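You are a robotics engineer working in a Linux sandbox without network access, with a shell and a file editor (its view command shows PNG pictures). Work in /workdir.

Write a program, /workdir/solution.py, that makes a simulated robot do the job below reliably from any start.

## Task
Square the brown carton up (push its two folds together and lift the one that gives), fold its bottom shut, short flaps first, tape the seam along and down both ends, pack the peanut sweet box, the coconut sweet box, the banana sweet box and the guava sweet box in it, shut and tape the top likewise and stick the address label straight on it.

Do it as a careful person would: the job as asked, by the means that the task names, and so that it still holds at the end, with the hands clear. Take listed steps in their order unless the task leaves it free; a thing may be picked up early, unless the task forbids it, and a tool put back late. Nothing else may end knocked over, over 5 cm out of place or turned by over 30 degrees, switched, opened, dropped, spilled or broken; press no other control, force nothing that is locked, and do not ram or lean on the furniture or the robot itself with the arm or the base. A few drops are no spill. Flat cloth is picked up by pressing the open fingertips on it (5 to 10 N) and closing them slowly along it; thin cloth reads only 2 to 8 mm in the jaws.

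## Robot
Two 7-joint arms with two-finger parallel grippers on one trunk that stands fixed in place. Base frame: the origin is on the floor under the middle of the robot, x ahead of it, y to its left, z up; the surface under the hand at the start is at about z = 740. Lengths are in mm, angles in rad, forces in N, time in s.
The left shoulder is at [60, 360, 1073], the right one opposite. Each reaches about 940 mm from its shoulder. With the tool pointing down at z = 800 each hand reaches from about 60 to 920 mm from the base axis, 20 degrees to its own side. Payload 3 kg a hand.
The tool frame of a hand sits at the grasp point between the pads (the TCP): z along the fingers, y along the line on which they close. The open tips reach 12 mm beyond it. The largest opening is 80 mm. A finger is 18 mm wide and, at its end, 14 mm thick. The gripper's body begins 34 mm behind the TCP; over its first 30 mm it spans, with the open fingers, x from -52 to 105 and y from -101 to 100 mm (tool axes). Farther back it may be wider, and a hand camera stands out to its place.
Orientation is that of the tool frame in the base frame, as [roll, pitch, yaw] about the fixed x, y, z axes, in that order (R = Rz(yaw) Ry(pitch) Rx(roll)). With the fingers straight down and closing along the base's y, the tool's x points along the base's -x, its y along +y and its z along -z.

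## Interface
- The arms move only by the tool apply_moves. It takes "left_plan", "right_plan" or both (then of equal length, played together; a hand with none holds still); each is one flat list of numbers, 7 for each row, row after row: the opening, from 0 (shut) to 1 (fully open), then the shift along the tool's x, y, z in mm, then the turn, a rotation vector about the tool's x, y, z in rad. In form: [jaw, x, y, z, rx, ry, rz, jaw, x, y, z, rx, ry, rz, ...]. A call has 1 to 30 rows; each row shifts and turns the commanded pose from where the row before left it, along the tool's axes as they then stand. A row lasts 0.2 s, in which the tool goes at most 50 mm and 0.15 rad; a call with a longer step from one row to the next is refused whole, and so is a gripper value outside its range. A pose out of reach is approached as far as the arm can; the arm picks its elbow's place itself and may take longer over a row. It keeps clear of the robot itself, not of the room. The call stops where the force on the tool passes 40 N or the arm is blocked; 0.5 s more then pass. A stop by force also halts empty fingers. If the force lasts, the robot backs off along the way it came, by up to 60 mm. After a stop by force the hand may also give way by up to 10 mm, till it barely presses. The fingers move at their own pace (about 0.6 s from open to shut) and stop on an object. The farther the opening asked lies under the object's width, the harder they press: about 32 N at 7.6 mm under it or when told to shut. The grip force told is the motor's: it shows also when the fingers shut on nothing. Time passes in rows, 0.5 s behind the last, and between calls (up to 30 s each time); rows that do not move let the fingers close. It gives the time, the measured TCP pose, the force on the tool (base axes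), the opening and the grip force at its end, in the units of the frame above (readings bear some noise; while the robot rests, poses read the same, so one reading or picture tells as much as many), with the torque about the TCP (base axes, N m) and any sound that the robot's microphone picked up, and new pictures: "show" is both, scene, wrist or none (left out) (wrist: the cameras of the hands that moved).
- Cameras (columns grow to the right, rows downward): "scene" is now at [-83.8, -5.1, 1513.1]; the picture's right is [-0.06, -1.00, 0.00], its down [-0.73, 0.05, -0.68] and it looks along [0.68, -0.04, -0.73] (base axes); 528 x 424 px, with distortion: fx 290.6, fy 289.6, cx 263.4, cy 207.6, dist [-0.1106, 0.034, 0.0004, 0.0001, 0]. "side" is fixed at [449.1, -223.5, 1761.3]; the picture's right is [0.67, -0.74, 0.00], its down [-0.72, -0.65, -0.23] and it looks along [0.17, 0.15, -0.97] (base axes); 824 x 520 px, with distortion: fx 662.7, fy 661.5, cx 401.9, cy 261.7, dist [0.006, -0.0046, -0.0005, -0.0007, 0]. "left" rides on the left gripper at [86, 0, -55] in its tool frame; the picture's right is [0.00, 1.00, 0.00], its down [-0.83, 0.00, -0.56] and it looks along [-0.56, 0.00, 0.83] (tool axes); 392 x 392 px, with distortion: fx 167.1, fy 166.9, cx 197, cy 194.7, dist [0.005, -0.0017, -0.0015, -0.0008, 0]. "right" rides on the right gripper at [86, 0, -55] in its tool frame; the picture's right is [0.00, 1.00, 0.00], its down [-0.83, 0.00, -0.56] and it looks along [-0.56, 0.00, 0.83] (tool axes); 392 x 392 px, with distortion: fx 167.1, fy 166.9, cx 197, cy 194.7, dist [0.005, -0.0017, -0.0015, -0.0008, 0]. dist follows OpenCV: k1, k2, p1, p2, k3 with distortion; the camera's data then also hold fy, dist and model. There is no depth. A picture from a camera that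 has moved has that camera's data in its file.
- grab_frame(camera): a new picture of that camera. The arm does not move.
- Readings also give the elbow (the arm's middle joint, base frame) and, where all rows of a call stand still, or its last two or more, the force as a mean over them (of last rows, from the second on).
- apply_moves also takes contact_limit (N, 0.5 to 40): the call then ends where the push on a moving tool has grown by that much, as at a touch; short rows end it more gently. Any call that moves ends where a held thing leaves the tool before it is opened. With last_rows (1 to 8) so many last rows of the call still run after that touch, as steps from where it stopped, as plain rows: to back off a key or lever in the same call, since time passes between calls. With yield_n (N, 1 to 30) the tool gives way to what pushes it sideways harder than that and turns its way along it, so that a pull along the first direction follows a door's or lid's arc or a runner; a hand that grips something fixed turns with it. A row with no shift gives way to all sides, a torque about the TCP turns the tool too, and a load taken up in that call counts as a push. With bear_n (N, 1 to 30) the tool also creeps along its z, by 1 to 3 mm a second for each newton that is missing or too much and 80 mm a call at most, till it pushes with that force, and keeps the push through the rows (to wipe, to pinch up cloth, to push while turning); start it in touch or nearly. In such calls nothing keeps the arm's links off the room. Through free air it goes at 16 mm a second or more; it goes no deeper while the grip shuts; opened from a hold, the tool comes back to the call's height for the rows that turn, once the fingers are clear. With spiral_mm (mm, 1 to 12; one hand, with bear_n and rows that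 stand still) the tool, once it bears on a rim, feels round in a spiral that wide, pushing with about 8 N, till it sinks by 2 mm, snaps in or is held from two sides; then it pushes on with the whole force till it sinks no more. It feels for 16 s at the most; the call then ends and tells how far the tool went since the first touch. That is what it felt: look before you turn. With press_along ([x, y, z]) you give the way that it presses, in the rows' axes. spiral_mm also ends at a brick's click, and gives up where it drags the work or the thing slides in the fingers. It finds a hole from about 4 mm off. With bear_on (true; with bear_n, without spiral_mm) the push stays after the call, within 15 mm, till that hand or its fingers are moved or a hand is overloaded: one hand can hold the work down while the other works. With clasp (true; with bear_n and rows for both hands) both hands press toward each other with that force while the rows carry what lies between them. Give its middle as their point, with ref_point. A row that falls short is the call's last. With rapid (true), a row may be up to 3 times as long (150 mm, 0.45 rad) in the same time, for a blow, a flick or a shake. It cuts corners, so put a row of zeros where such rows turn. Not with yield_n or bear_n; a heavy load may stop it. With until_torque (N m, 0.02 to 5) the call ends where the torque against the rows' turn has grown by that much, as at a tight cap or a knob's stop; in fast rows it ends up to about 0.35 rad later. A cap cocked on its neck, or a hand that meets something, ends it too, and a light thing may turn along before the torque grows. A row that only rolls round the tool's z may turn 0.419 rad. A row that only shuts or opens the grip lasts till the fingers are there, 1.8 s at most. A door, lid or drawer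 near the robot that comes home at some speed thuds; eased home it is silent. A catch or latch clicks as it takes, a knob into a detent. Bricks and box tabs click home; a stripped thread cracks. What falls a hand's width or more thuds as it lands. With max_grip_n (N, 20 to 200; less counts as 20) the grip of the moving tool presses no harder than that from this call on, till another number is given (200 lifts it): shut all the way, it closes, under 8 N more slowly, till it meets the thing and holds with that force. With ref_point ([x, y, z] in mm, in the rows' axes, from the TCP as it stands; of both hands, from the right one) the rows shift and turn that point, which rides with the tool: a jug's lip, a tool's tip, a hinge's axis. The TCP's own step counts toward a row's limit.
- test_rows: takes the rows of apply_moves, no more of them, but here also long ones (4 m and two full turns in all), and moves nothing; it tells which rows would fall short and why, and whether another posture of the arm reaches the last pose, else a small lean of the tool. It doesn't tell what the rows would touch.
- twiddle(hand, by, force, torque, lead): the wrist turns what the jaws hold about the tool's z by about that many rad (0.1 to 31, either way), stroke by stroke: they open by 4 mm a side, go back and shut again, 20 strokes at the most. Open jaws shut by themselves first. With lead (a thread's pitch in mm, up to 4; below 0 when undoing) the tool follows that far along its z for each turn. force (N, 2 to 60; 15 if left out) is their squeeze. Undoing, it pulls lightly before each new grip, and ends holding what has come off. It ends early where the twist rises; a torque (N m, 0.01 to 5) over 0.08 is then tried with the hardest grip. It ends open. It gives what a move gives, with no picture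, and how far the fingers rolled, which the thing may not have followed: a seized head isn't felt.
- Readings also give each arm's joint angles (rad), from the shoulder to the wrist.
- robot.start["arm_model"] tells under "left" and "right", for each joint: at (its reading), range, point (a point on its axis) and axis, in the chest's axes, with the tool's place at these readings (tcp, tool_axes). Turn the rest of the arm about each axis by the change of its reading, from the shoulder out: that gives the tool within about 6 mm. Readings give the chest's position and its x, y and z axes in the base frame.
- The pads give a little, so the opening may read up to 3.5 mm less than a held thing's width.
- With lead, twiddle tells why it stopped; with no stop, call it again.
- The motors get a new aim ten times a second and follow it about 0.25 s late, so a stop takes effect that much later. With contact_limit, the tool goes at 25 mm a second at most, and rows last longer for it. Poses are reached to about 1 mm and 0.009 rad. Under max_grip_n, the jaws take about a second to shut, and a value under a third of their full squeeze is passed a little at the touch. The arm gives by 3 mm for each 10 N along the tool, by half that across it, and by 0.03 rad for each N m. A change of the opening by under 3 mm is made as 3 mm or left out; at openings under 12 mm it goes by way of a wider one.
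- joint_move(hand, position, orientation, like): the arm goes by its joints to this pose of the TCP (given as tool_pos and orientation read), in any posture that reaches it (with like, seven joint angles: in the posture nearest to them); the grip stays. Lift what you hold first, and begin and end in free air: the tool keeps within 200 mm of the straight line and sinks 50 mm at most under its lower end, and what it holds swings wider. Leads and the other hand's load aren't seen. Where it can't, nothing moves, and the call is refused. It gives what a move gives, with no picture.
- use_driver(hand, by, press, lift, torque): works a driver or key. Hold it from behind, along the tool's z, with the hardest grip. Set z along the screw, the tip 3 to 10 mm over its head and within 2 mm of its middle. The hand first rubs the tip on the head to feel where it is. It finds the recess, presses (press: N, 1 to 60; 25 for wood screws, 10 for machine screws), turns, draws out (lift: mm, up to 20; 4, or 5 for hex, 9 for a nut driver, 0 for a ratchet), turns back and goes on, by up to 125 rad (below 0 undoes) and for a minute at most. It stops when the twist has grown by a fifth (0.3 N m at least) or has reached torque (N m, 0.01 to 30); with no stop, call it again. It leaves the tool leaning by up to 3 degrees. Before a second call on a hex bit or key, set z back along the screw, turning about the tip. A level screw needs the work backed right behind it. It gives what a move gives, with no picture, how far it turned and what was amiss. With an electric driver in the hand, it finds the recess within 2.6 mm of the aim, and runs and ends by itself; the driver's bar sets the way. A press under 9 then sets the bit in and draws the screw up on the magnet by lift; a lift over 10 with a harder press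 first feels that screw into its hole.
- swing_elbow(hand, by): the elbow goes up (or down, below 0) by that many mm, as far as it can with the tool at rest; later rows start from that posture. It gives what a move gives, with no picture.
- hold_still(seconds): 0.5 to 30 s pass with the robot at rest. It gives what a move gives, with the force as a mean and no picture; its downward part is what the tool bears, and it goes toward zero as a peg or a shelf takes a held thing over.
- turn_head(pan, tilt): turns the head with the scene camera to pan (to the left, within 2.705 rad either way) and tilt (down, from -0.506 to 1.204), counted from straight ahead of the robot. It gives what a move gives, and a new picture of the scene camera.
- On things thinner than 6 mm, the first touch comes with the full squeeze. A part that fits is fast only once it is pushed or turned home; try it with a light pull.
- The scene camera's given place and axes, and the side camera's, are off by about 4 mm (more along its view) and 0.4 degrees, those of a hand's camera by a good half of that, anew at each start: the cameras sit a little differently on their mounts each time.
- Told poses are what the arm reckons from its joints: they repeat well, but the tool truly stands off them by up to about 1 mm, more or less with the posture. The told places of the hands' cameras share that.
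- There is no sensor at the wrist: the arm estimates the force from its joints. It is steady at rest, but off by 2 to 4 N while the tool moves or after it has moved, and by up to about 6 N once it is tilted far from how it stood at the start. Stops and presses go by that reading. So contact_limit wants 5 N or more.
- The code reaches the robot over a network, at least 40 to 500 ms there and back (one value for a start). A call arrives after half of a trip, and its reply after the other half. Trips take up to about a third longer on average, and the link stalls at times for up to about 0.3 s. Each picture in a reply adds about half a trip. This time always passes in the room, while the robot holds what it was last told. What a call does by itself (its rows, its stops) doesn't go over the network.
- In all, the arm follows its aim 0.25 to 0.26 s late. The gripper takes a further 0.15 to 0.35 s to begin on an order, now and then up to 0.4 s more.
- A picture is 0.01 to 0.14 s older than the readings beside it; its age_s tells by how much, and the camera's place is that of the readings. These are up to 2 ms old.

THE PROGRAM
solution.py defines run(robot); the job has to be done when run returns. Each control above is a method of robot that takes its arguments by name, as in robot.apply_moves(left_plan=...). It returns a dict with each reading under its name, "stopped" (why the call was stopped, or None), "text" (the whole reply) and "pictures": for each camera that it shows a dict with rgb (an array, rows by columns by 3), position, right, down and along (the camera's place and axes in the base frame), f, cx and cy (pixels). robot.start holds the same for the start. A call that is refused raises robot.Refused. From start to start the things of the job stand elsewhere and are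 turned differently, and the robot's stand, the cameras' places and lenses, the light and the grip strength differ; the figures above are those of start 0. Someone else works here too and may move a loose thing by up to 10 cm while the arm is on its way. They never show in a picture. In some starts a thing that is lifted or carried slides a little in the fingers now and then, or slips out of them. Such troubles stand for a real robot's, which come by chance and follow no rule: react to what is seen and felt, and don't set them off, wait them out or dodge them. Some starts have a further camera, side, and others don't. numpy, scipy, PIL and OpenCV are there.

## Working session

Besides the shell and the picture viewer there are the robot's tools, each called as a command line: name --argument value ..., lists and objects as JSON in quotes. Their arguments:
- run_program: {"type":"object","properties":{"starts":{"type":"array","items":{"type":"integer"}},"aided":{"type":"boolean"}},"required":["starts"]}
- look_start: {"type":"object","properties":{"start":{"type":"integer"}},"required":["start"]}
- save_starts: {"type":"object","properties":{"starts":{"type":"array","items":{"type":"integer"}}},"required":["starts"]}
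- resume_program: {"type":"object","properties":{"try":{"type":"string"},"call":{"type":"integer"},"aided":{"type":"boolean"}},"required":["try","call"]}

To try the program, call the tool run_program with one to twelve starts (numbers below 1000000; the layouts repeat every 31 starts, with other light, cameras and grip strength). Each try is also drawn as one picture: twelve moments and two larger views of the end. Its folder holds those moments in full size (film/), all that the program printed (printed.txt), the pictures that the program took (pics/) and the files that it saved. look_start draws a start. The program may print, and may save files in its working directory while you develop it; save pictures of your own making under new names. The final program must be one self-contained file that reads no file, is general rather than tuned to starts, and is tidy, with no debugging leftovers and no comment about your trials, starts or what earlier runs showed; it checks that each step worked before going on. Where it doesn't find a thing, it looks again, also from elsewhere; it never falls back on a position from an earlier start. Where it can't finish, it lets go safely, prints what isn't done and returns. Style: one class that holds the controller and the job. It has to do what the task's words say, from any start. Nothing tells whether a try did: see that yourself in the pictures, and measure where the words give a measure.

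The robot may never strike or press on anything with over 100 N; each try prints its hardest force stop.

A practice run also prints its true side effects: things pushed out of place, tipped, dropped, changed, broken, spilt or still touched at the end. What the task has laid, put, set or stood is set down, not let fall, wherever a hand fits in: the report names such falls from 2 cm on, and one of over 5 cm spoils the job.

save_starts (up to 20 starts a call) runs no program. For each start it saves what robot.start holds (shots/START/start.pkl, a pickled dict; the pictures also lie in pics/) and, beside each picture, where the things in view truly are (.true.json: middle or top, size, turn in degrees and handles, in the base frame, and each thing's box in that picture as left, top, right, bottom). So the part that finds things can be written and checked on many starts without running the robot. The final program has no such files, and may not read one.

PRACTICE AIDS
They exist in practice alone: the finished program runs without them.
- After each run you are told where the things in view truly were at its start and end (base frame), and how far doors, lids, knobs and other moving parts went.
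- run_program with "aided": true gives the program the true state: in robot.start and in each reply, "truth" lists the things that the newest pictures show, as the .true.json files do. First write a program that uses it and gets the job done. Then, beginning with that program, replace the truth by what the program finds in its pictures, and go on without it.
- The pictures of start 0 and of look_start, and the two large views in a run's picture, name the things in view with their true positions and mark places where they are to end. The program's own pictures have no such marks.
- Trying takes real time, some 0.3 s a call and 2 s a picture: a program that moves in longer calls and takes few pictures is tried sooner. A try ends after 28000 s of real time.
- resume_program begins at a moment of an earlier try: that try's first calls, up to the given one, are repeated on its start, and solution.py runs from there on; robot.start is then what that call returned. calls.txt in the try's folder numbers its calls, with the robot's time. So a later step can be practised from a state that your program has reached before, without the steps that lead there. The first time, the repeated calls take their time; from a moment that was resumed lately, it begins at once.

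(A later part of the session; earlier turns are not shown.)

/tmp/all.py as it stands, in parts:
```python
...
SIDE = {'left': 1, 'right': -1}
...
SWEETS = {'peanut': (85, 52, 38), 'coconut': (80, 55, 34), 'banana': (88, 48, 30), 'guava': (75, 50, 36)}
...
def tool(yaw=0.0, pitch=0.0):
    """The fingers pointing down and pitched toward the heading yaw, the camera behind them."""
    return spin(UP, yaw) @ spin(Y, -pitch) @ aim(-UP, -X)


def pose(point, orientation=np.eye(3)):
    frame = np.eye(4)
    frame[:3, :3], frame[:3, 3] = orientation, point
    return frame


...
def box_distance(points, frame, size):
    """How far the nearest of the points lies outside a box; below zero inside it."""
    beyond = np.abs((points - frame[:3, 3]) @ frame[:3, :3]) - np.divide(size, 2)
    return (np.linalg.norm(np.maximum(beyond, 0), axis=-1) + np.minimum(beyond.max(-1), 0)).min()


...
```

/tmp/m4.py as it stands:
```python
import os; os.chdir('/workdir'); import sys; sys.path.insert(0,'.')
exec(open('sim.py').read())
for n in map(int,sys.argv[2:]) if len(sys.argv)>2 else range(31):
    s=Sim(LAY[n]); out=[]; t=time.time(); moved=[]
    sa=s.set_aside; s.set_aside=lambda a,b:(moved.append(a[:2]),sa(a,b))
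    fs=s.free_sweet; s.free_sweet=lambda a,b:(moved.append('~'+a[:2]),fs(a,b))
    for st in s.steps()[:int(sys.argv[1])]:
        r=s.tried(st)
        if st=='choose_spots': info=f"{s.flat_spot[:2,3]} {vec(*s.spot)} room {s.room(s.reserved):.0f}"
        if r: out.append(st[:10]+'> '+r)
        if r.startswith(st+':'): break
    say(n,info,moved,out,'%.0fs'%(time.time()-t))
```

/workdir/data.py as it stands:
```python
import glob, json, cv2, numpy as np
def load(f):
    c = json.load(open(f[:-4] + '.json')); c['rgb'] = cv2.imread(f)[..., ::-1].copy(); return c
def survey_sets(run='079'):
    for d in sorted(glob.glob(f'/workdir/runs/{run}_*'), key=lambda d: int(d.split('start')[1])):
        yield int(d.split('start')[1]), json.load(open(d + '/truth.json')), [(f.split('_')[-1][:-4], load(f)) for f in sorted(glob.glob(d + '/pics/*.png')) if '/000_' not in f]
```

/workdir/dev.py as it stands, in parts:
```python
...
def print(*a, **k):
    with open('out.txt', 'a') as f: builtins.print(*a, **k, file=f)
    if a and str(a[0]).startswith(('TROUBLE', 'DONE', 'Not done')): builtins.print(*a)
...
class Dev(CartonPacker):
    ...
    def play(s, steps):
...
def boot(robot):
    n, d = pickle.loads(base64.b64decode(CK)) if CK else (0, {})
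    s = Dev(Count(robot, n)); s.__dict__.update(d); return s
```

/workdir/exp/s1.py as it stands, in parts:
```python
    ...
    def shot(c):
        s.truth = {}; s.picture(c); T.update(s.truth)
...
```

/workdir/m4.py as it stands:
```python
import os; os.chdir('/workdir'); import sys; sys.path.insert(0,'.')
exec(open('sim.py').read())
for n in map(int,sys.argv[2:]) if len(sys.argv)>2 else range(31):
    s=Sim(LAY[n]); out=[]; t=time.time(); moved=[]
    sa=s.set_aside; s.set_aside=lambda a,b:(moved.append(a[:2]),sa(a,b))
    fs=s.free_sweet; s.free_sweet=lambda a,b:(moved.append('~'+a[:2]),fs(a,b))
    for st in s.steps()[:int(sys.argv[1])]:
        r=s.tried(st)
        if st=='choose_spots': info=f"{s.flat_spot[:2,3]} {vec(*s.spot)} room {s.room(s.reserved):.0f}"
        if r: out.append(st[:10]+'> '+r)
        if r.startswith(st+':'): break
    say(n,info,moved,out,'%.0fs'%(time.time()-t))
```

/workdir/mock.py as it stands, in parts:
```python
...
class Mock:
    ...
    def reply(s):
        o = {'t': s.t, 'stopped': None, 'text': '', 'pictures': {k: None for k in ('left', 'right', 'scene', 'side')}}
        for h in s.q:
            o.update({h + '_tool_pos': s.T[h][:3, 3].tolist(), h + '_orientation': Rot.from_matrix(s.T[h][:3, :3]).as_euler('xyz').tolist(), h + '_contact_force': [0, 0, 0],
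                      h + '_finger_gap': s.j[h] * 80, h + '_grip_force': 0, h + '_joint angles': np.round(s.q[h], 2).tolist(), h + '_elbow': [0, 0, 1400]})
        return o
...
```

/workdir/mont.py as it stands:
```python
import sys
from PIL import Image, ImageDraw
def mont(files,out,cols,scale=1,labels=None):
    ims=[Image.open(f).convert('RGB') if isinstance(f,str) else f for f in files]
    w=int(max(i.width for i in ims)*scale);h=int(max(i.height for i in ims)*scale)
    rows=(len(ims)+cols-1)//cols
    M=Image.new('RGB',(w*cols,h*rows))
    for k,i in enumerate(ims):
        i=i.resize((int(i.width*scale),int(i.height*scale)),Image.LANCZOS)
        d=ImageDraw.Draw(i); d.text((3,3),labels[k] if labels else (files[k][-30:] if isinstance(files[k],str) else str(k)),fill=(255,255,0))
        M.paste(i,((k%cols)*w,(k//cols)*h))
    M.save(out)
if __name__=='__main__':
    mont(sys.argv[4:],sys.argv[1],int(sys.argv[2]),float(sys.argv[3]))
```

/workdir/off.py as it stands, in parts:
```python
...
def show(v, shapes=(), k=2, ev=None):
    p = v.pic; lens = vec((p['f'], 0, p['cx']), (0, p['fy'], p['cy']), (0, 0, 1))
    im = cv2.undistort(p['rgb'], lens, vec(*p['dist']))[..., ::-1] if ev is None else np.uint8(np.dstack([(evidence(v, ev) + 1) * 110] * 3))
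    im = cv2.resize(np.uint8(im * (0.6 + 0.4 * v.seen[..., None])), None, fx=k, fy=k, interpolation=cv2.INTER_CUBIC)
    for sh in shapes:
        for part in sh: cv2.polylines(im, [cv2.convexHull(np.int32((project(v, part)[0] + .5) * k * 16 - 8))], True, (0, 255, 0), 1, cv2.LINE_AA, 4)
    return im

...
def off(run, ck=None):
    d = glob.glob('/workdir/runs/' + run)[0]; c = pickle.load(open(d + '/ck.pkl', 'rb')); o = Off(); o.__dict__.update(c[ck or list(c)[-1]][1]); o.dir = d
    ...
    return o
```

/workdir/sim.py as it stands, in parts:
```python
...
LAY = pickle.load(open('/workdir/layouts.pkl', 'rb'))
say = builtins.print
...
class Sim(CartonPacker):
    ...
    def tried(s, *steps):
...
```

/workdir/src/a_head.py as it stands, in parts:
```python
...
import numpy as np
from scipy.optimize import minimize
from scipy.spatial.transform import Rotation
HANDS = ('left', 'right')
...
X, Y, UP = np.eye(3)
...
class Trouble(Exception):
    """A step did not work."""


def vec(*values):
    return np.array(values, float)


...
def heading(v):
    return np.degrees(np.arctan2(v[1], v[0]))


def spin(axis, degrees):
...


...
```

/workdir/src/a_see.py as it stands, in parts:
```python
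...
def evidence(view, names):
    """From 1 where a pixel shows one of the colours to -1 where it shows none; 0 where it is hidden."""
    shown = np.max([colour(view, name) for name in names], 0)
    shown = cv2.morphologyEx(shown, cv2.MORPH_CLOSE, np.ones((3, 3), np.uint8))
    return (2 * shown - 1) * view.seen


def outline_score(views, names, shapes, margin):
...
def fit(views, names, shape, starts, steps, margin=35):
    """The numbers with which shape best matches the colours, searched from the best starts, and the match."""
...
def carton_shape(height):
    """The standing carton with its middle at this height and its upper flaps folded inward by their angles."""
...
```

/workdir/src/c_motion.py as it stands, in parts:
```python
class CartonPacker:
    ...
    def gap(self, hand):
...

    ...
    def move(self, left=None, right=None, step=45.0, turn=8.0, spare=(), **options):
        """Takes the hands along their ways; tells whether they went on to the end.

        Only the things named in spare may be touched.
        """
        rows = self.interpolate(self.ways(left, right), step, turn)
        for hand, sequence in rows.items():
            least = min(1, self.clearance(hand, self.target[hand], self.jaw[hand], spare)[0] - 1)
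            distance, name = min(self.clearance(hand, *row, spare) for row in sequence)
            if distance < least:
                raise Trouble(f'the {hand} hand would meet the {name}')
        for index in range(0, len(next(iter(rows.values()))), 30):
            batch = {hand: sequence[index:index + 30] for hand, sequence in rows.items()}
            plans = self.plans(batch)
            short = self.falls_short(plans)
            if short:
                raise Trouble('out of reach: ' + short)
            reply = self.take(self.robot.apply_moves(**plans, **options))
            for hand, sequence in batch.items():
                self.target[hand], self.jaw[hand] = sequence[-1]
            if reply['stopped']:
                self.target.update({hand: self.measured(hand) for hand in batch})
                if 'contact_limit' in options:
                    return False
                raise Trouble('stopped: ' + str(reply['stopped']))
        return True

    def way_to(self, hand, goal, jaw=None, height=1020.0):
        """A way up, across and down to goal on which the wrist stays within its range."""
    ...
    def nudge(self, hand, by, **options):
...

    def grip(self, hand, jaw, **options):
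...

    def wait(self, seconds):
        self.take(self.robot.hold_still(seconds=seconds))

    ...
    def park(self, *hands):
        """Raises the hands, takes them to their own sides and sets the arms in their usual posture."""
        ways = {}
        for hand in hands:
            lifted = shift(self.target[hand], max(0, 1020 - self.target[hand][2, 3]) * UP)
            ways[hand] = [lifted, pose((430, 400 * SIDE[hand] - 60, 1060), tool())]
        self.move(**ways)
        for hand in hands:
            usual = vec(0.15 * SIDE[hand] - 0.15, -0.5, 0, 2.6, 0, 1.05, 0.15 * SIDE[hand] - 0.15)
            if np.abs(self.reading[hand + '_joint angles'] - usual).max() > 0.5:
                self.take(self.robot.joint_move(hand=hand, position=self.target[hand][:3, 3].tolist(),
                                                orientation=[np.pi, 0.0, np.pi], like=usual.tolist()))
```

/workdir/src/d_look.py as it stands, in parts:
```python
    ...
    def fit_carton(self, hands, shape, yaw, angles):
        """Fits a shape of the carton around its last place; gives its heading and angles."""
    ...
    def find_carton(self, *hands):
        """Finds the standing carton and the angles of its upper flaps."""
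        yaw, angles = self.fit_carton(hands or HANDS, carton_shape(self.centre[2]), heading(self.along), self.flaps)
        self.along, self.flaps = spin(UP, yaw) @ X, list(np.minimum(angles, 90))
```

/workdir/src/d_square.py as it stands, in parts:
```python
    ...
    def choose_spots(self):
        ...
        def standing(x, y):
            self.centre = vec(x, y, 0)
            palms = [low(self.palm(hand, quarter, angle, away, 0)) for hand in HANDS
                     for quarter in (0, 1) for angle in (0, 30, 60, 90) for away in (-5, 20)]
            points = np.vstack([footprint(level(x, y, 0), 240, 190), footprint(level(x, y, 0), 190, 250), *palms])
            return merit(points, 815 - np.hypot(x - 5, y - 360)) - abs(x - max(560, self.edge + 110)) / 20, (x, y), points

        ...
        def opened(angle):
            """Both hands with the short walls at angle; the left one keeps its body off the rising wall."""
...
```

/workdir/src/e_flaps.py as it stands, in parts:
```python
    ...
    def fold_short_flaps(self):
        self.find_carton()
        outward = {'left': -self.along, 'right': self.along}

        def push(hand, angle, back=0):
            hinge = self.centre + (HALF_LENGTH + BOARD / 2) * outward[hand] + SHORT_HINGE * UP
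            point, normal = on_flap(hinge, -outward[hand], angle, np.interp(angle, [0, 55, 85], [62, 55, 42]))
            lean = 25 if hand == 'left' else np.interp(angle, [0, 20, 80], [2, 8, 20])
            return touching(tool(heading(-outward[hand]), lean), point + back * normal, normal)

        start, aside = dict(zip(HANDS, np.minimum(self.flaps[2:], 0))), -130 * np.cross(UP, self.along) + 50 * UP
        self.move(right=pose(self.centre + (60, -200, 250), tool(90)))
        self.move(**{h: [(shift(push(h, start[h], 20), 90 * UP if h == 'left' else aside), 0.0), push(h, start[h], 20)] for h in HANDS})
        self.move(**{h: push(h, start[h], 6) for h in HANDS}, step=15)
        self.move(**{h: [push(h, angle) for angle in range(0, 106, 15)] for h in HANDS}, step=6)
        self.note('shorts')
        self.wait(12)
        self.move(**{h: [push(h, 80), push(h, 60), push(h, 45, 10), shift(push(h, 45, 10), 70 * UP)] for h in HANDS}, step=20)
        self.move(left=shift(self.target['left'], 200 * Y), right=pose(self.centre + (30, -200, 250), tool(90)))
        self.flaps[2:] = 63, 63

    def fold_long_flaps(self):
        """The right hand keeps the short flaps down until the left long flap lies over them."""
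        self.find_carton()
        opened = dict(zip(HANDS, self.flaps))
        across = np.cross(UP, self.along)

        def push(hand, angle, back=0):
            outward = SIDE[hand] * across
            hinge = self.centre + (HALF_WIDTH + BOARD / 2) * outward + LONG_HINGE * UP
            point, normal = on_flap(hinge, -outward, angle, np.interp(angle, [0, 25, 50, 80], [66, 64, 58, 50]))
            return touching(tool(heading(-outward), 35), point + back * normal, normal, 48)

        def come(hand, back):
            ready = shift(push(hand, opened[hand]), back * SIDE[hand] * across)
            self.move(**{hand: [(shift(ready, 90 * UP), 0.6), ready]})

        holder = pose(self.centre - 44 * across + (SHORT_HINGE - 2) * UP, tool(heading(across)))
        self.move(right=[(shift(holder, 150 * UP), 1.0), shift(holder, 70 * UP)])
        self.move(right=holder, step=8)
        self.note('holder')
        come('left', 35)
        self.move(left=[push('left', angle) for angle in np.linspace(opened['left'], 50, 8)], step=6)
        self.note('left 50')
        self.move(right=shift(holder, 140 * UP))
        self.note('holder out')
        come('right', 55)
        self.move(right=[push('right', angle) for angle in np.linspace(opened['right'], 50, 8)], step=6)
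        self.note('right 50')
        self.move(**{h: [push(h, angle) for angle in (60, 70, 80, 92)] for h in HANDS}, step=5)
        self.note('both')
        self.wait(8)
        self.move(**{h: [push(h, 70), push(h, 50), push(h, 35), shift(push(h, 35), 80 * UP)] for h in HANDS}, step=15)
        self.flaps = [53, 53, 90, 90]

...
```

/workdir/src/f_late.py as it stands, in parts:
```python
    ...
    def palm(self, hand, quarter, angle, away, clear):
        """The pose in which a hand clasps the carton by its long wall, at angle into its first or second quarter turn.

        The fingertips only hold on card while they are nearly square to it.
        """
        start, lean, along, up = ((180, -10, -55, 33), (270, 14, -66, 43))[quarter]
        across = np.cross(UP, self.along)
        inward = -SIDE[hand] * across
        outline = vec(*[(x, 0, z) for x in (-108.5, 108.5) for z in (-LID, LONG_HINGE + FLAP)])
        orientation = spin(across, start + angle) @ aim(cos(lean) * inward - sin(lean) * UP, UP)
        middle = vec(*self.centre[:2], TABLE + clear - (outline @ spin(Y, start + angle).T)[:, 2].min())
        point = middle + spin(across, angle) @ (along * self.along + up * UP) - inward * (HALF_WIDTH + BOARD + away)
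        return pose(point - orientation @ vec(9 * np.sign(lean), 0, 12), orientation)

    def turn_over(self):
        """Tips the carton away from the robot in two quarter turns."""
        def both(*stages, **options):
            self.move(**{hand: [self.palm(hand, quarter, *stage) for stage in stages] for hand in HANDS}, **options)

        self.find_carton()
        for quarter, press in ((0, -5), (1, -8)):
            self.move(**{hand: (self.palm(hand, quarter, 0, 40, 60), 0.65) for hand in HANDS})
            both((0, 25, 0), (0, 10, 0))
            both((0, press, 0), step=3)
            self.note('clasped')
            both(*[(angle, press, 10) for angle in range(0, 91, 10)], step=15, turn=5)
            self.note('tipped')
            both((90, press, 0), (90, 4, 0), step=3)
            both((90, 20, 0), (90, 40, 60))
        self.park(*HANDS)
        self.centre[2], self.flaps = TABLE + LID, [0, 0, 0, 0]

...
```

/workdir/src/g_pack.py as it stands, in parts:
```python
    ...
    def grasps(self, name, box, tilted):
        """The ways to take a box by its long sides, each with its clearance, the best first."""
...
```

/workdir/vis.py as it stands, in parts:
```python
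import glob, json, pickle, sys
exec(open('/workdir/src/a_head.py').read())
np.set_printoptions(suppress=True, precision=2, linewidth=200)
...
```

View /workdir/start0/pics/000_scene.png

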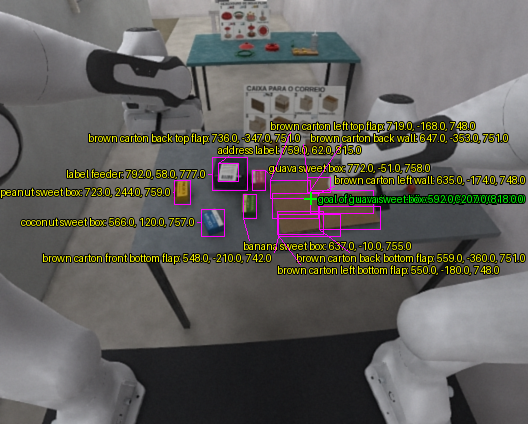

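```bash
cd /workdir; python3 - <<'E'
import re
p='src/c_motion.py'; s=open(p).read()
old=s[s.index("        ways = {}\n        for hand in hands:\n            lifted"):s.index("        for hand in hands:\n            usual")]
s=s.replace(old,"        self.move(**{hand: self.way_to(hand, pose((430, 400 * SIDE[hand] - 60, 1060), tool())) for hand in hands})\n")
open(p,'w').write(s)
E
cat > exp/g1.py <<'E'

def run(robot):
    s = boot(robot)
    s.play([('park', lambda s: s.park('left')), *[(n + '2', lambda s, n=n: getattr(s, n)()) for n in ('fold_short_flaps', 'fold_long_flaps', 'tape')], 'take_label', 'stick_label'])
E
./mk exp/g1.py 085_start9 trouble; cat runs/085_start1/printed.txt | head; tail -30 runs/085_start1/out.txt
```

```text
try 085_start9 call 453 ['453 765.4 s grab_frame\n']
TROUBLE pack 354 stopped: stopped in row 8 (left hand): the held thing left the tool; the commanded pose is now the measured one
(111.5, 3, 0) [113.7  -0.7   4.9] [ 6.2 -0.1  0.6] 22.2 ['rip', 'rip']
(106.5, 12, 0) [106.8  -0.7  13.4] [ 4.8  0.6 -4.4] 22.1 []
(45, 7.5, 0) [45.5  0.2 11.6] [4.9 2.1 2.6] 22.1 ['rip', 'rip']
(-108.5, 6, -45) [-110.9    0.3    6. ] [ 3.1  1.  -3.4] 22.1 ['rip', 'rip', 'rip', 'rip', 'rip', 'rip', 'rip', 'rip']
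(-119.5, -1, -50) [-121.9   -0.8   -0.2] [ 3.3  0.  -4.3] 22.1 []
(-112.5, -16, -50) [-117.3    0.2  -16.6] [-0.4 -0.9 -4.3] 22.1 ['rip']
(-112.5, -48, -50) [-116.5    0.6  -48.7] [-0.6  1.6 -4.4] 22.1 ['rip']
(-133.5, -48, -50) [-134.8    0.7  -46.3] [ 3.   1.1 -5.4] 22.1 []
 #279 t=402 off: c=[ 566. -193.  866.] x=[-1.    0.02  0.  ] z=[-0.  0. -1.] th=89.9 kB=90 fB=90 ft=1 lB=90 rB=90 Fl[-1.  -1.9 -0.1] Fr[ 2.8  0.9 -5.1] snap
  gun down centre [-1.2  0.3  0.3] handle [-94.5 -17.2  -0.5] droop -0.5 [ 0.8 -0.3 -3.3]
STEP turn_over call 295 t 427
  #299 carton 0.89 [ 566.31 -191.12  867.  ] yaw -0.9 [136. 125.  88. 136.] | err [0.62 1.88 0.8 ] 0.1 th=90 kB=90 kt=1 fB=90 ft=1 lB=90 rB=90
 #306 t=436 clasped: c=[ 566. -191.  866.] x=[-1.    0.02  0.  ] z=[-0. -0. -1.] th=89.9 kB=90 kt=1 fB=90 ft=0 lB=90 rB=90 rt=-0 Fl[-3.8 13.3  5.1] Fr[  3.2 -10.1   0.6] 
 #309 t=441 tipped: c=[ 566. -191.  858.] x=[ 0. -0.  1.] z=[-1.  0.  0.] th=89.9 kB=90 kt=1 fB=90 ft=0 lB=90 rB=90 rt=-0 Fl[-1.8 10.6  1.4] Fr[ 2.6 -7.4 -0.8] 
 #320 t=450 clasped: c=[ 568. -190.  849.] x=[-0. -0.  1.] z=[-1.  0. -0.] th=89.8 kB=90 kt=8 fB=90 ft=6 lt=0 rB=90 rt=-0 Fl[-0.6 15.3  2.2] Fr[  2.3 -12.3   0.8] 
 #323 t=455 tipped: c=[ 567. -190.  802.] x=[ 1.   -0.01 -0.01] z=[ 0.01 -0.02  1.  ] th=89.8 kB=90 kt=8 fB=90 ft=6 lt=0 rB=90 rt=-0 Fl[-1.6 11.1  1.5] Fr[ 2.9 -8.5 -0.4] 
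STEP spread_flaps2 call 330 t 465
  #334 carton 0.92 [ 567.98 -193.27  792.75] yaw -1.1 [ 5.  7. 15.  4.] | err [ 1.79 -2.77  0.55] -0.2 th=90 kB=90 kt=1 fB=90 ft=2 lt=0 rt=-0
 #339 t=476 spread: c=[ 566. -193.  792.] x=[ 1.   -0.02 -0.  ] z=[-0. -0.  1.] th=89.8 kB=90 kt=-77 fB=90 ft=-75 lt=0 rt=-0 Fl[-0.3 -3.7  7.6] Fr[1.4 2.6 4.9] 
STEP pack call 342 t 482
  see coconut True 0.68 [553.4  102.04] -16.4 err [1.4  0.04] -0.4
  see banana True 0.87 [724.91 -27.33] 5.9 err [ 3.91 -0.33] -1.1
  see guava True 0.95 [662.33 115.33] 82.7 err [ 0.33 -0.67] 0.7
  see peanut True 0.69 [595.01 224.38] 44.8 err [ 1.01 -1.62] -0.2
  see peanut True 0.75 [595.8 225.6] 45.9 err [ 1.8 -0.4] 0.9
gap 51.0
TROUBLE pack 354 stopped: stopped in row 8 (left hand): the held thing left the tool; the commanded pose is now the measured one
 #355 t=498 trouble: c=[ 566. -193.  792.] x=[ 1.   -0.02  0.  ] z=[-0.  0.  1.] th=89.8 kB=90 kt=-43 ft=-42 lt=0 rB=90 rt=-0 Fl[ 0.  -0.6 -2.1] Fr[1.6 0.8 0.4] 
left [572.4 202.9 858.5] [0.524, 0.305, -0.187, 2.325, -0.937, 0.48, -1.169]
right [ 566.6 -291.9 1027.2] [0.339, -0.058, -0.323, 2.279, 0.513, 0.965, -1.843]
```

resume_program --try "085_start9" --call 453 --aided true

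```text
start 9: the program ran to its end; ended at 783 s after 15 calls; force stops 0; side effects: coconut sweet box was let fall 2 cm into its place; picture: runs/086_start9/film.png
truly, at the start (base frame, mm): brown carton middle [722.0, -158.0, 742.0], turned -102.0 degrees; peanut sweet box middle [641.0, 124.0, 759.0], turned -42.0 degrees; brown carton inside top [678.0, -149.0, 818.0], turned -102.0 degrees; coconut sweet box middle [639.0, 281.0, 757.0], turned -62.0 degrees; banana sweet box middle [756.0, 76.0, 755.0], turned -40.0 degrees; guava sweet box middle [764.0, 301.0, 758.0], turned 107.0 degrees; address label middle [871.0, 105.0, 815.0], turned -110.0 degrees; brown carton back bottom flap middle [604.0, -286.0, 751.0], turned to 0.0 degrees (shut 90.0, open 0.0); brown carton back wall middle [691.0, -305.0, 751.0], turned to 178.0 degrees (shut 90.0, open 0.0); brown carton back top flap middle [778.0, -323.0, 751.0], turned to 0.0 degrees (shut 90.0, open 0.0); brown carton front bottom flap middle [635.0, -140.0, 742.0], turned to 0.0 degrees (shut 90.0, open 0.0); brown carton left bottom flap middle [645.0, -111.0, 748.0], turned to 0.0 degrees (shut 90.0, open 0.0); brown carton left wall middle [728.0, -128.0, 748.0], turned to 2.0 degrees (shut 90.0, open 0.0); brown carton front top flap middle [809.0, -176.0, 742.0], turned to 0.0 degrees (shut 90.0, open 0.0); brown carton left top flap middle [811.0, -146.0, 748.0], turned to 0.0 degrees (shut 90.0, open 0.0); red tape gun middle [864.0, -450.0, 769.0], turned 5.0 degrees
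truly, at the end (base frame, mm): brown carton middle [641.0, -73.0, 792.0], turned -5.0 degrees; peanut sweet box middle [692.0, -155.0, 766.0], turned -5.0 degrees; brown carton inside top [635.0, -150.0, 748.0], turned -5.0 degrees; coconut sweet box middle [585.0, -144.0, 764.0], turned 175.0 degrees; banana sweet box middle [684.0, -155.0, 800.0], turned -5.0 degrees; guava sweet box middle [579.0, -145.0, 799.0], turned -5.0 degrees; address label middle [871.0, 105.0, 815.0], turned -110.0 degrees; brown carton back top flap middle [626.0, -252.0, 871.0], turned to -43.5 degrees (shut 90.0, open 0.0); brown carton front top flap middle [644.0, -40.0, 861.0], turned to -61.2 degrees (shut 90.0, open 0.0); brown carton left top flap middle [529.0, -141.0, 877.0], turned to 0.5 degrees (shut 90.0, open 0.0); brown carton right top flap middle [741.0, -159.0, 877.0], turned to 0.0 degrees (shut 90.0, open 0.0); brown carton back wall middle [628.0, -226.0, 792.0], turned to 90.2 degrees (shut 90.0, open 0.0); brown carton left wall middle [528.0, -141.0, 792.0], turned to 89.8 degrees (shut 90.0, open 0.0); brown carton front bottom flap middle [638.0, -111.0, 742.0], turned to 90.0 degrees (shut 90.0, open 0.0); brown carton right wall middle [741.0, -159.0, 792.0], turned to 89.8 degrees (shut 90.0, open 0.0); brown carton back bottom flap middle [632.0, -188.0, 742.0], turned to 90.0 degrees (shut 90.0, open 0.0)
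truly, parts that move: brown carton back bottom flap turns from 90 (shut) to 0 (open) degrees: 0 at the start, -77.7 to 90.3 on the way, 90 at the end; brown carton back wall turns from 90 (shut) to 0 (open) degrees: 178 at the start, 45 to 178 on the way, 90.2 at the end; brown carton back top flap turns from 90 (shut) to 0 (open) degrees: 0 at the start, -77 to 7.2 on the way, -43.5 at the end; brown carton front bottom flap turns from 90 (shut) to 0 (open) degrees: 0 at the start, -75.1 to 90.3 on the way, 90 at the end; brown carton left bottom flap turns from 90 (shut) to 0 (open) degrees: 0 at the start, 0 to 106.3 on the way, 89.7 at the end; brown carton left wall turns from 90 (shut) to 0 (open) degrees: 2 at the start, 2 to 135 on the way, 89.8 at the end; brown carton front top flap turns from 90 (shut) to 0 (open) degrees: 0 at the start, -111.8 to 7 on the way, -61.2 at the end; brown carton left top flap turns from 90 (shut) to 0 (open) degrees: 0 at the start, 0 to 0.5 on the way, 0.5 at the end
TROUBLE fold_short_flaps2 467 the carton does not stand as it should
```

```bash
cd /workdir; cat runs/086_start9/out.txt; ls runs/086_start9/pics; python3 mont.py v/m.png 2 1 $(ls runs/086_start9/pics/*_left.png | tail -1) $(ls runs/086_start9/pics/*_right.png | tail -1)
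```

```text
STEP park call 453 t 762
STEP fold_short_flaps2 call 455 t 769
  #467 carton 0.50 [ 636.27 -152.41  792.75] TROUBLE fold_short_flaps2 467 the carton does not stand as it should
 #468 t=780 trouble: c=[ 635. -150.  792.] x=[ 1.   -0.09 -0.  ] z=[-0. -0.  1.] th=89.8 kB=90 kt=-44 fB=90 ft=-61 lt=0 rt=0 Fl[-0.7 -0.4  0.1] Fr[ 1.3 -1.8 -1. ] 
left [ 564.9   43.  1140.5] [0.927, -0.101, -0.419, 2.149, 0.536, 0.695, -1.068]
right [ 564.2 -348.  1141.4] [0.894, -0.445, -0.934, 2.267, 0.251, 0.962, -1.372]
503_side.json
503_side.png
508_left.json
508_left.png
509_right.json
509_right.png
512_left.json
512_left.png
513_right.json
513_right.png
516_left.json
516_left.png
517_right.json
517_right.png
518_side.json
518_side.png
```

View /workdir/v/m.png

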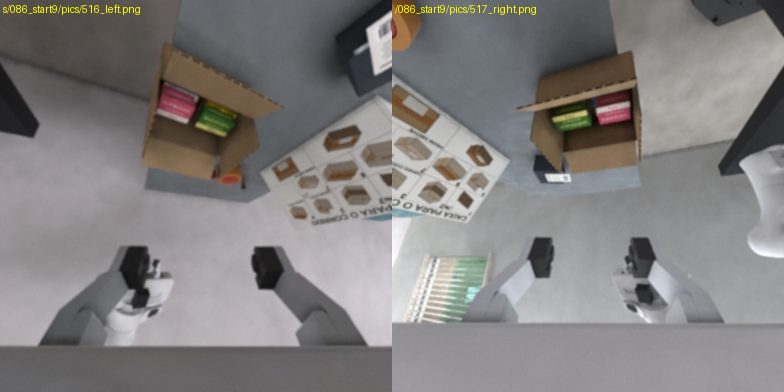

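```bash
cd /workdir; python3 - <<'E'
p='src/a_see.py'; s=open(p).read()
s=s.replace("""    shown = cv2.morphologyEx(shown, cv2.MORPH_CLOSE, np.ones((3, 3), np.uint8))
""","""    shown = cv2.morphologyEx(shown, cv2.MORPH_CLOSE, np.ones((3, 3), np.uint8))
    if 'card' in names:
        shown = np.maximum(shown, binary_erosion(binary_fill_holes(shown > 0.5)))
""")
open(p,'w').write(s)
p='src/a_head.py'; s=open(p).read()
s=s.replace("from scipy.optimize","from scipy.ndimage import binary_erosion, binary_fill_holes\nfrom scipy.optimize")
open(p,'w').write(s)
E
cat > /tmp/t1.py <<'E'
exec(open('/workdir/off.py').read())
o=off('086_start9'); vs=[o.shot(516),o.shot(517)]
sh=carton_shape(o.centre[2])
for views in (vs,vs[:1],vs[1:]):
    r,m=fit(views,['card'],sh,[(640,-140,0,-42,-42,0,0)],(6,6,3,10,10,10,10)); print(r,m)
r,m=fit(vs,['card'],sh,[(640,-140,0,-42,-42,0,0)],(6,6,3,10,10,10,10))
cv2.imwrite('v/m.png',np.hstack([show(v,[sh(*r)],2,['card'])[40:440,180:620] for v in vs]))
E
python3 /tmp/t1.py
```

```text
[ 635.07  -151.675   -4.595  -62.736   -3.983    8.755    2.916] 0.9154932602134591
[ 635.987 -153.406   -4.631  -62.502   -4.292    3.173    3.207] 0.9428131107968818
[ 633.135 -148.234   -4.355  -70.113  -37.308   30.704    1.56 ] 0.9407270109884052
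```

View /workdir/v/m.png

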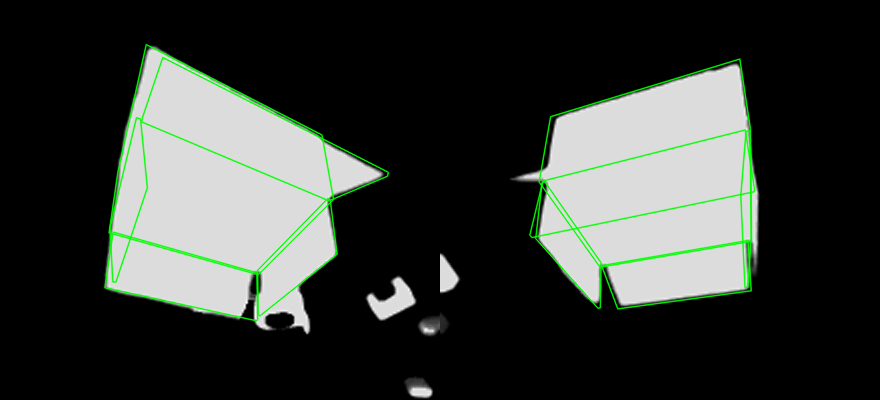

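```bash
cd /workdir
python3 - <<'E'
def sub(p, a, b, n=1):
    s=open(p).read(); assert s.count(a)>=1, (p,a); open(p,'w').write(s.replace(a,b) if n==0 else s.replace(a,b,n))
sub('src/a_head.py','''    """A step did not work."""
''','''    """A step did not work."""


class Slipped(Trouble):
    """A held thing left the fingers."""
''')
sub('src/c_motion.py',"""                raise Trouble('stopped: ' + str(reply['stopped']))""","""                raise (Slipped if 'left the tool' in reply['stopped'] else Trouble)(reply['stopped'])""")
sub('src/c_motion.py','''    def wait(self''','''    def let_go(self, hand):
        """Opens the fingers a little and raises the hand."""
        self.load[hand] = np.empty((0, 3))
        self.grip(hand, min(1, self.gap(hand) / 80 + 0.2), spare=self.things)
        self.nudge(hand, max(0, 960 - self.target[hand][2, 3]) * UP, spare=self.things)

    def wait(self''')
sub('src/d_look.py','''        """Finds the standing carton and the angles of its upper flaps."""
        yaw, angles = self.fit_carton(hands or HANDS, carton_shape(self.centre[2]), heading(self.along), self.flaps)
        self.along, self.flaps = spin(UP, yaw) @ X, list(np.minimum(angles, 90))''','''        """Finds the standing carton and gives the angles of its upper flaps."""
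        yaw, angles = self.fit_carton(hands or HANDS, carton_shape(self.centre[2]), heading(self.along), self.flaps)
        self.along = spin(UP, yaw) @ X
        return angles''')
sub('src/e_flaps.py',"""        start, aside = dict(zip(HANDS, np.minimum(self.flaps[2:], 0))), -130 * np.cross(UP, self.along) + 50 * UP
""","""        aside = -130 * np.cross(UP, self.along) + 50 * UP
""")
sub('src/e_flaps.py',"start[h]","0",0)
sub('src/e_flaps.py',"""        opened = dict(zip(HANDS, self.flaps))
""","")
sub('src/e_flaps.py',"opened[hand]","-60")
sub('src/e_flaps.py',"np.linspace(opened['left'], 50, 8)","range(-60, 51, 10)")
sub('src/e_flaps.py',"np.linspace(opened['right'], 50, 8)","range(-60, 51, 10)")
sub('src/e_flaps.py',"come('left', 35)","come('left', 22)")
sub('src/e_flaps.py',"come('right', 55)","come('right', 42)")
sub('src/f_late.py',"((180, -10, -55, 33), (270, 14, -66, 43))","((180, -10, -68, 41), (270, 14, -69, 60))")
sub('src/f_late.py',"(self.palm(hand, quarter, 0, 40, 60), 0.65)","(self.palm(hand, quarter, 0, 30, 70), 0.5)")
sub('src/f_late.py',"both((0, 25, 0), (0, 10, 0))","both((0, 14, 20), (0, 10, 0))")
sub('src/f_late.py',"both((90, 20, 0), (90, 40, 60))","both((90, 12, 0), (90, 14, 20), (90, 30, 70))")
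sub('src/f_late.py',"((0, -5), (1, -8))","((0, -5), (1, -9))")
sub('src/d_square.py',"for away in (-5, 20)]","for away in (-5, 14)]")
E
python3 m4.py 2
```

```text
0 [ 591. -280.] [ 571. -195.] room 31 [] [] 1s
1 [ 635. -240.] [ 615. -135.] room 22 [] [] 1s
2 [ 604. -240.] [ 609. -150.] room 22 [] [] 1s
3 [ 612. -300.] [ 587. -180.] room 57 [] [] 1s
4 [ 587. -160.] [ 567. -195.] room 23 [] [] 1s
5 [ 531. -360.] [ 546. -240.] room -0 [] [] 1s
6 [ 718. -180.] [673. -60.] room 34 [] [] 1s
7 [ 581. -280.] [ 565. -195.] room 23 [] [] 1s
8 [ 610. -300.] [ 615. -135.] room 55 [] [] 1s
9 [ 689. -180.] [654. -90.] room 25 [] [] 1s
10 [ 583. -120.] [ 565. -135.] room 23 [] [] 1s
11 [ 612. -180.] [ 567. -195.] room 26 [] [] 1s
12 [ 612. -240.] [ 567. -195.] room 23 [] [] 1s
13 [ 602. -300.] [ 557. -210.] room 34 [] [] 1s
14 [ 635. -280.] [ 615. -150.] room 39 [] [] 1s
15 [ 581. -340.] [ 531. -225.] room 56 [] [] 1s
16 [ 587. -320.] [ 567. -195.] room 26 [] [] 1s
17 [ 658. -260.] [ 613. -150.] room 39 [] [] 1s
18 [ 631. -280.] [ 596. -165.] room 49 [] [] 1s
19 [ 635. -280.] [ 600. -165.] room 23 [] [] 1s
20 [ 612. -300.] [ 567. -195.] room 24 [] [] 1s
21 [ 566. -280.] [ 535. -225.] room 20 [] [] 1s
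22 [ 581. -200.] [ 565. -195.] room 18 [] [] 1s
23 [ 656. -260.] [ 611. -150.] room 31 [] [] 1s
24 [ 440. -120.] [ 505. -165.] room 18 [] [] 1s
25 [ 560. -260.] [ 565. -195.] room 22 [] [] 1s
26 [ 440. -260.] [ 505. -270.] room 6 [] [] 1s
27 [ 637. -280.] [ 602. -150.] room 76 [] [] 1s
28 [ 633. -120.] [ 613. -135.] room 21 [] [] 1s
29 [ 635. -200.] [ 635. -120.] room 56 [] [] 1s
30 [ 508. -280.] [ 535. -225.] room 29 [] [] 1s
```

```bash
cd /workdir; cat m5.py; cat > /tmp/t2.py <<'E'
import os; os.chdir('/workdir'); import sys; sys.path.insert(0,'.')
exec(open('sim.py').read())
for n in (5,26):
    s=Sim(LAY[n]); s.tried('survey','choose_spots'); say(n,LAY[n]); say(s.flat_spot[:2,3],s.spot,s.tube_spot)
    for name,box in s.things.items():
        if name in SWEETS: continue
        d=[box_distance(p[None],*box) for p in s.reserved]; i=np.argmin(d); say('  ',name,round(d[i],1),s.reserved[i],i,len(d))
E
python3 /tmp/t2.py; python3 m5.py 5 26
```

```text
import os; os.chdir('/workdir'); import sys; sys.path.insert(0,'.')
exec(open('sim.py').read())
ims=[]
for n in map(int,sys.argv[1:]):
    s=Sim(LAY[n]); s.tried('survey','choose_spots')
    im=np.full((300,520,3),255,np.uint8); px=lambda p:np.int32(np.c_[(550-p[:,1])*.4,(1000-p[:,0])*.4])
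    for p,z in zip(px(s.reserved),s.reserved[:,2]):
        if z<830: cv2.circle(im,p.tolist(),1,(200,200,200) if z<760 else (255,170,120),-1)
    for k,(f,sz) in s.things.items():
        if k!='poster': cv2.polylines(im,[cv2.convexHull(px(place(f,corners(sz))))],True,(0,0,200) if k in SWEETS else (0,0,0))
        if k not in SWEETS:
            for p in s.reserved:
                if box_distance(p[None],f,sz)<5: cv2.circle(im,px(p[None])[0].tolist(),2,(255,0,255),-1)
    cv2.polylines(im,[cv2.convexHull(px(place(s.places['flat'],corners(FLAT))))],True,(0,120,0))
    cv2.line(im,(0,int((1000-s.edge)*.4)),(560,int((1000-s.edge)*.4)),(0,0,0)); cv2.putText(im,str(n),(5,20),0,.6,0)
    ims.append(im)
while len(ims)%2: ims.append(im*0)
cv2.imwrite('v/m.png',np.vstack([np.hstack(ims[i:i+2]) for i in range(0,len(ims),2)]))
5 {'edge': np.float64(446.0), 'flat': (np.float64(672.4176115842868), np.float64(-310.0861068300512), -109.0), 'feeder': (688.0, -34.0, -76.0), 'label': (np.float64(655.9802410328921), np.float64(-41.98342255478904), 14.0), 'peanut': (513.0, -55.0, 126.0), 'coconut': (555.0, 179.0, 104.0), 'banana': (702.0, 153.0, -32.0), 'guava': (544.0, 74.0, -177.0), 'gun': (703.0, -667.0, 30.0), 'poster': 988.0}
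[ 531. -360.] (np.float64(546.0), -240) [ 575. -260.]
   poster 160.6 [ 705. -380.  750.] 4293 5817
   gun 84.7 [ 661. -590.  750.] 186 5817
   roll 23.7 [ 661. -590.  750.] 186 5817
   handle 95.1 [ 661. -590.  750.] 186 5817
   label -0.5 [627.998 -54.924 814.5  ] 4905 5817
   feeder -0.3 [627.998 -35.924 814.5  ] 4975 5817
26 {'edge': np.float64(238.0), 'flat': (np.float64(394.6893253467591), np.float64(-322.62203875857483), -101.0), 'feeder': (665.0, -18.0, -72.0), 'label': (np.float64(633.61513496226), np.float64(-28.19756081437326), 18.0), 'peanut': (334.0, 4.0, 135.0), 'coconut': (362.0, 251.0, 3.0), 'banana': (500.0, -29.0, -153.0), 'guava': (402.0, 109.0, 1.0), 'gun': (542.0, -594.0, -1.0), 'poster': 842.0}
[ 440. -260.] (np.int64(505), -270) [ 575. -260.]
   poster 18.7 [ 705. -380.  750.] 4293 5817
   gun 57.2 [ 547.308 -536.923  816.5  ] 5501 5817
   roll 18.5 [ 573.57  -532.292  816.5  ] 5493 5817
   handle 64.7 [ 422.528 -536.407  808.5  ] 5741 5817
   label 6.0 [586.998 -65.924 814.5  ] 4975 5817
   feeder 30.0 [586.998 -65.924 814.5  ] 4975 5817
```

View /workdir/v/m.png

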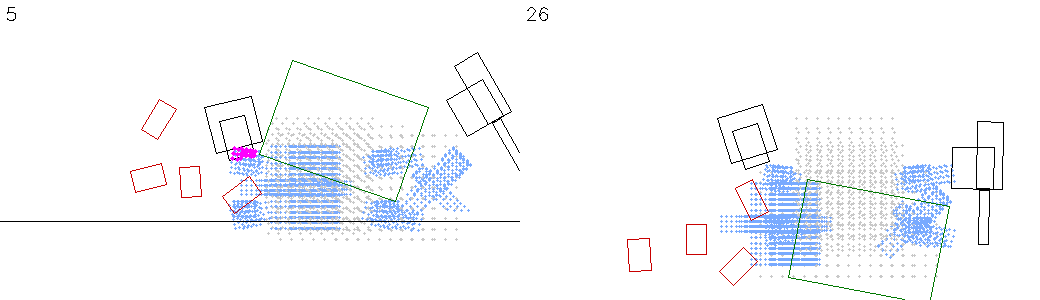

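```bash
cd /workdir; python3 - <<'E'
def sub(p, a, b, n=1):
    s=open(p).read(); assert s.count(a)>=1, (p,a); open(p,'w').write(s.replace(a,b) if n==0 else s.replace(a,b,n))
sub('src/f_late.py',"(270, 14, -69, 60)","(270, 19, -75, 58)")
sub('src/f_late.py',"(1, -9)","(1, -11)")
E
python3 m4.py 2 5 22 24 26 30 21; python3 /tmp/t2.py | grep -v "^[0-9]"
```

```text
5 [ 531. -360.] [ 546. -240.] room -0 [] [] 1s
22 [ 581. -200.] [ 565. -195.] room 18 [] [] 1s
24 [ 440. -120.] [ 505. -165.] room 18 [] [] 1s
26 [ 440. -260.] [ 505. -270.] room 6 [] [] 1s
30 [ 508. -280.] [ 535. -225.] room 29 [] [] 1s
21 [ 566. -280.] [ 535. -225.] room 20 [] [] 1s
[ 531. -360.] (np.float64(546.0), -240) [ 575. -260.]
   poster 160.6 [ 705. -380.  750.] 4293 5777
   gun 84.7 [ 661. -590.  750.] 186 5777
   roll 23.7 [ 661. -590.  750.] 186 5777
   handle 95.1 [ 661. -590.  750.] 186 5777
   label -0.5 [627.998 -54.924 814.5  ] 4905 5777
   feeder -0.3 [627.998 -35.924 814.5  ] 4975 5777
[ 440. -260.] (np.int64(505), -270) [ 575. -260.]
   poster 18.7 [ 705. -380.  750.] 4293 5777
   gun 57.2 [ 547.308 -536.923  816.5  ] 5469 5777
   roll 18.5 [ 573.57  -532.292  816.5  ] 5461 5777
   handle 65.4 [ 401.422 -534.571  806.5  ] 5721 5777
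   label 6.0 [586.998 -65.924 814.5  ] 4975 5777
   feeder 30.0 [586.998 -65.924 814.5  ] 4975 5777
```

```bash
cd /workdir; python3 - <<'E'
def sub(p, a, b, n=1):
    s=open(p).read(); assert s.count(a)>=1, (p,a); open(p,'w').write(s.replace(a,b) if n==0 else s.replace(a,b,n))
sub('src/f_late.py',"(180, -10, -68, 41)","(180, -10, -77, 40)")
sub('src/f_late.py',"30, 70), 0.5)","30, 70), 0.44)")
E
python3 m4.py 2 5 22 24 26 30 21; python3 /tmp/t2.py | grep -v "^[0-9]"
```

```text
5 [ 531. -360.] [ 546. -240.] room 8 [] [] 1s
22 [ 581. -200.] [ 565. -195.] room 18 [] [] 1s
24 [ 440. -120.] [ 520. -180.] room 23 [] [] 1s
26 [ 440. -260.] [ 505. -270.] room 10 [] [] 1s
30 [ 508. -280.] [ 535. -225.] room 31 [] [] 1s
21 [ 566. -280.] [ 535. -225.] room 20 [] [] 1s
[ 531. -360.] (np.float64(546.0), -240) [ 575. -260.]
   poster 160.6 [ 705. -380.  750.] 4293 5641
   gun 84.7 [ 661. -590.  750.] 186 5641
   roll 23.7 [ 661. -590.  750.] 186 5641
   handle 95.1 [ 661. -590.  750.] 186 5641
   label 7.5 [626.998 -54.924 823.5  ] 4877 5641
   feeder 8.5 [626.998 -35.924 823.5  ] 4919 5641
[ 440. -260.] (np.int64(505), -270) [ 575. -260.]
   poster 18.7 [ 705. -380.  750.] 4293 5641
   gun 60.7 [ 546.308 -536.923  825.5  ] 5345 5641
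   roll 27.5 [ 572.57  -532.292  825.5  ] 5337 5641
   handle 65.4 [ 401.422 -534.571  806.5  ] 5585 5641
   label 10.2 [585.998 -65.924 823.5  ] 4919 5641
   feeder 32.1 [585.998 -65.924 823.5  ] 4919 5641
```

```bash
cd /workdir; tail -12 runs/085_start22/out.txt; cat > /tmp/t3.py <<'E'
import os; os.chdir('/workdir'); import sys; sys.path.insert(0,'.')
exec(open('sim.py').read())
for n in range(31):
    s=Sim(LAY[n]); s.tried('survey')
    out=[]
    for name in SWEETS:
        g=[s.grasps(name,s.places[name],t)[0][0] for t in (False,True)]
        if g[0]<8 or (g[1]<8 and name in('peanut','coconut')): out.append((name[:3],np.round(s.places[name][:2,3]).tolist(),np.round(g).tolist()))
    say(n,out)
E
python3 /tmp/t3.py
```

```text
gap 47.2
  #366 carton 0.76 [ 556.69 -181.51  792.75] yaw 1.0 [-55. -43.  10.   3.] | err [1.36 4.4  0.57] 0.4 th=90 kt=-42 fB=90 ft=-41 lB=90 lt=0 rt=-1
 #373 t=491 down: c=[ 555. -186.  792.] x=[ 1.    0.01 -0.  ] z=[0. 0. 1.] th=89.7 kB=90 kt=-47 fB=90 ft=-66 lB=90 rB=90 rt=-1 Fl[-1.7 -0.8 11.6] Fr[-1.   0.4 -2.1] 
[ 605.2 -179.7  820.3]
    [('pea', [55.0, -4.0, 766.0], 0.0, 0), ('coc', [-50.0, -2.0, 764.0], -177.0, 0), ('ban', [53.0, 3.0, 804.0], -179.0, 0)]
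    [('pea', [55.0, -2.0, 766.0], 0.0, 0), ('coc', [-50.0, -1.0, 764.0], -177.0, 0), ('ban', [53.0, 5.0, 800.0], -179.0, 0)]
  see guava True 0.95 [770.18   2.09] 14.1 err [0.18 1.09] -0.9
slide [-120.    0.    0.]
TROUBLE pack 388 stopped: stopped in row 10 (left hand): the force on the tool passed its limit at 40 N (the readings are from after the stop); the commanded pose is now the measured one
 #389 t=507 trouble: c=[ 555. -184.  792.] x=[ 1.    0.02 -0.  ] z=[0. 0. 1.] th=89.7 kB=90 kt=-42 fB=90 ft=-41 rB=90 rt=-1 Fl[0.7 0.4 0. ] Fr[-0.4 -0.4 -1. ] 
left [778.4   2.3 789.7] [0.555, 1.126, -0.148, 1.079, 0.185, 0.771, -0.08]
right [ 487.9 -379.7 1141.4] [0.229, -0.504, -0.431, 2.438, 0.429, 1.094, -1.578]
0 [('gua', [772.0, -51.0], [-14.0, -6.0])]
1 [('ban', [721.0, -27.0], [5.0, 9.0])]
2 []
3 [('ban', [730.0, -8.0], [2.0, 3.0])]
4 [('ban', [714.0, 113.0], [4.0, 40.0]), ('gua', [832.0, 276.0], [3.0, 1.0])]
5 [('pea', [513.0, -55.0], [12.0, -4.0])]
6 [('coc', [626.0, 294.0], [29.0, -1.0]), ('gua', [863.0, 96.0], [-37.0, -172.0])]
7 []
8 [('ban', [696.0, -33.0], [2.0, 14.0]), ('gua', [710.0, 59.0], [-0.0, -2.0])]
9 [('ban', [756.0, 76.0], [3.0, -86.0])]
10 [('ban', [610.0, 207.0], [6.0, -22.0])]
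11 [('pea', [595.0, 267.0], [6.0, 2.0]), ('coc', [634.0, 351.0], [-3.0, 7.0])]
12 [('coc', [524.0, 258.0], [5.0, 13.0]), ('gua', [604.0, 304.0], [7.0, 6.0])]
13 [('gua', [646.0, -16.0], [-3.0, -10.0])]
14 [('pea', [549.0, -95.0], [55.0, 3.0])]
15 [('ban', [695.0, -42.0], [-9.0, -14.0])]
16 []
17 []
18 [('pea', [759.0, 198.0], [-1.0, 1.0])]
19 [('ban', [680.0, 24.0], [-9.0, -5.0])]
20 [('pea', [642.0, -98.0], [0.0, -38.0])]
21 [('pea', [594.0, -37.0], [41.0, 5.0])]
22 [('gua', [770.0, 1.0], [-9.0, -10.0])]
23 []
24 []
25 []
26 []
27 []
28 [('coc', [579.0, 263.0], [-1.0, 5.0]), ('gua', [583.0, 342.0], [3.0, -4.0])]
29 [('pea', [707.0, 198.0], [32.0, -5.0])]
30 [('pea', [582.0, -19.0], [-0.0, 7.0]), ('ban', [570.0, 78.0], [2.0, 1.0])]
```

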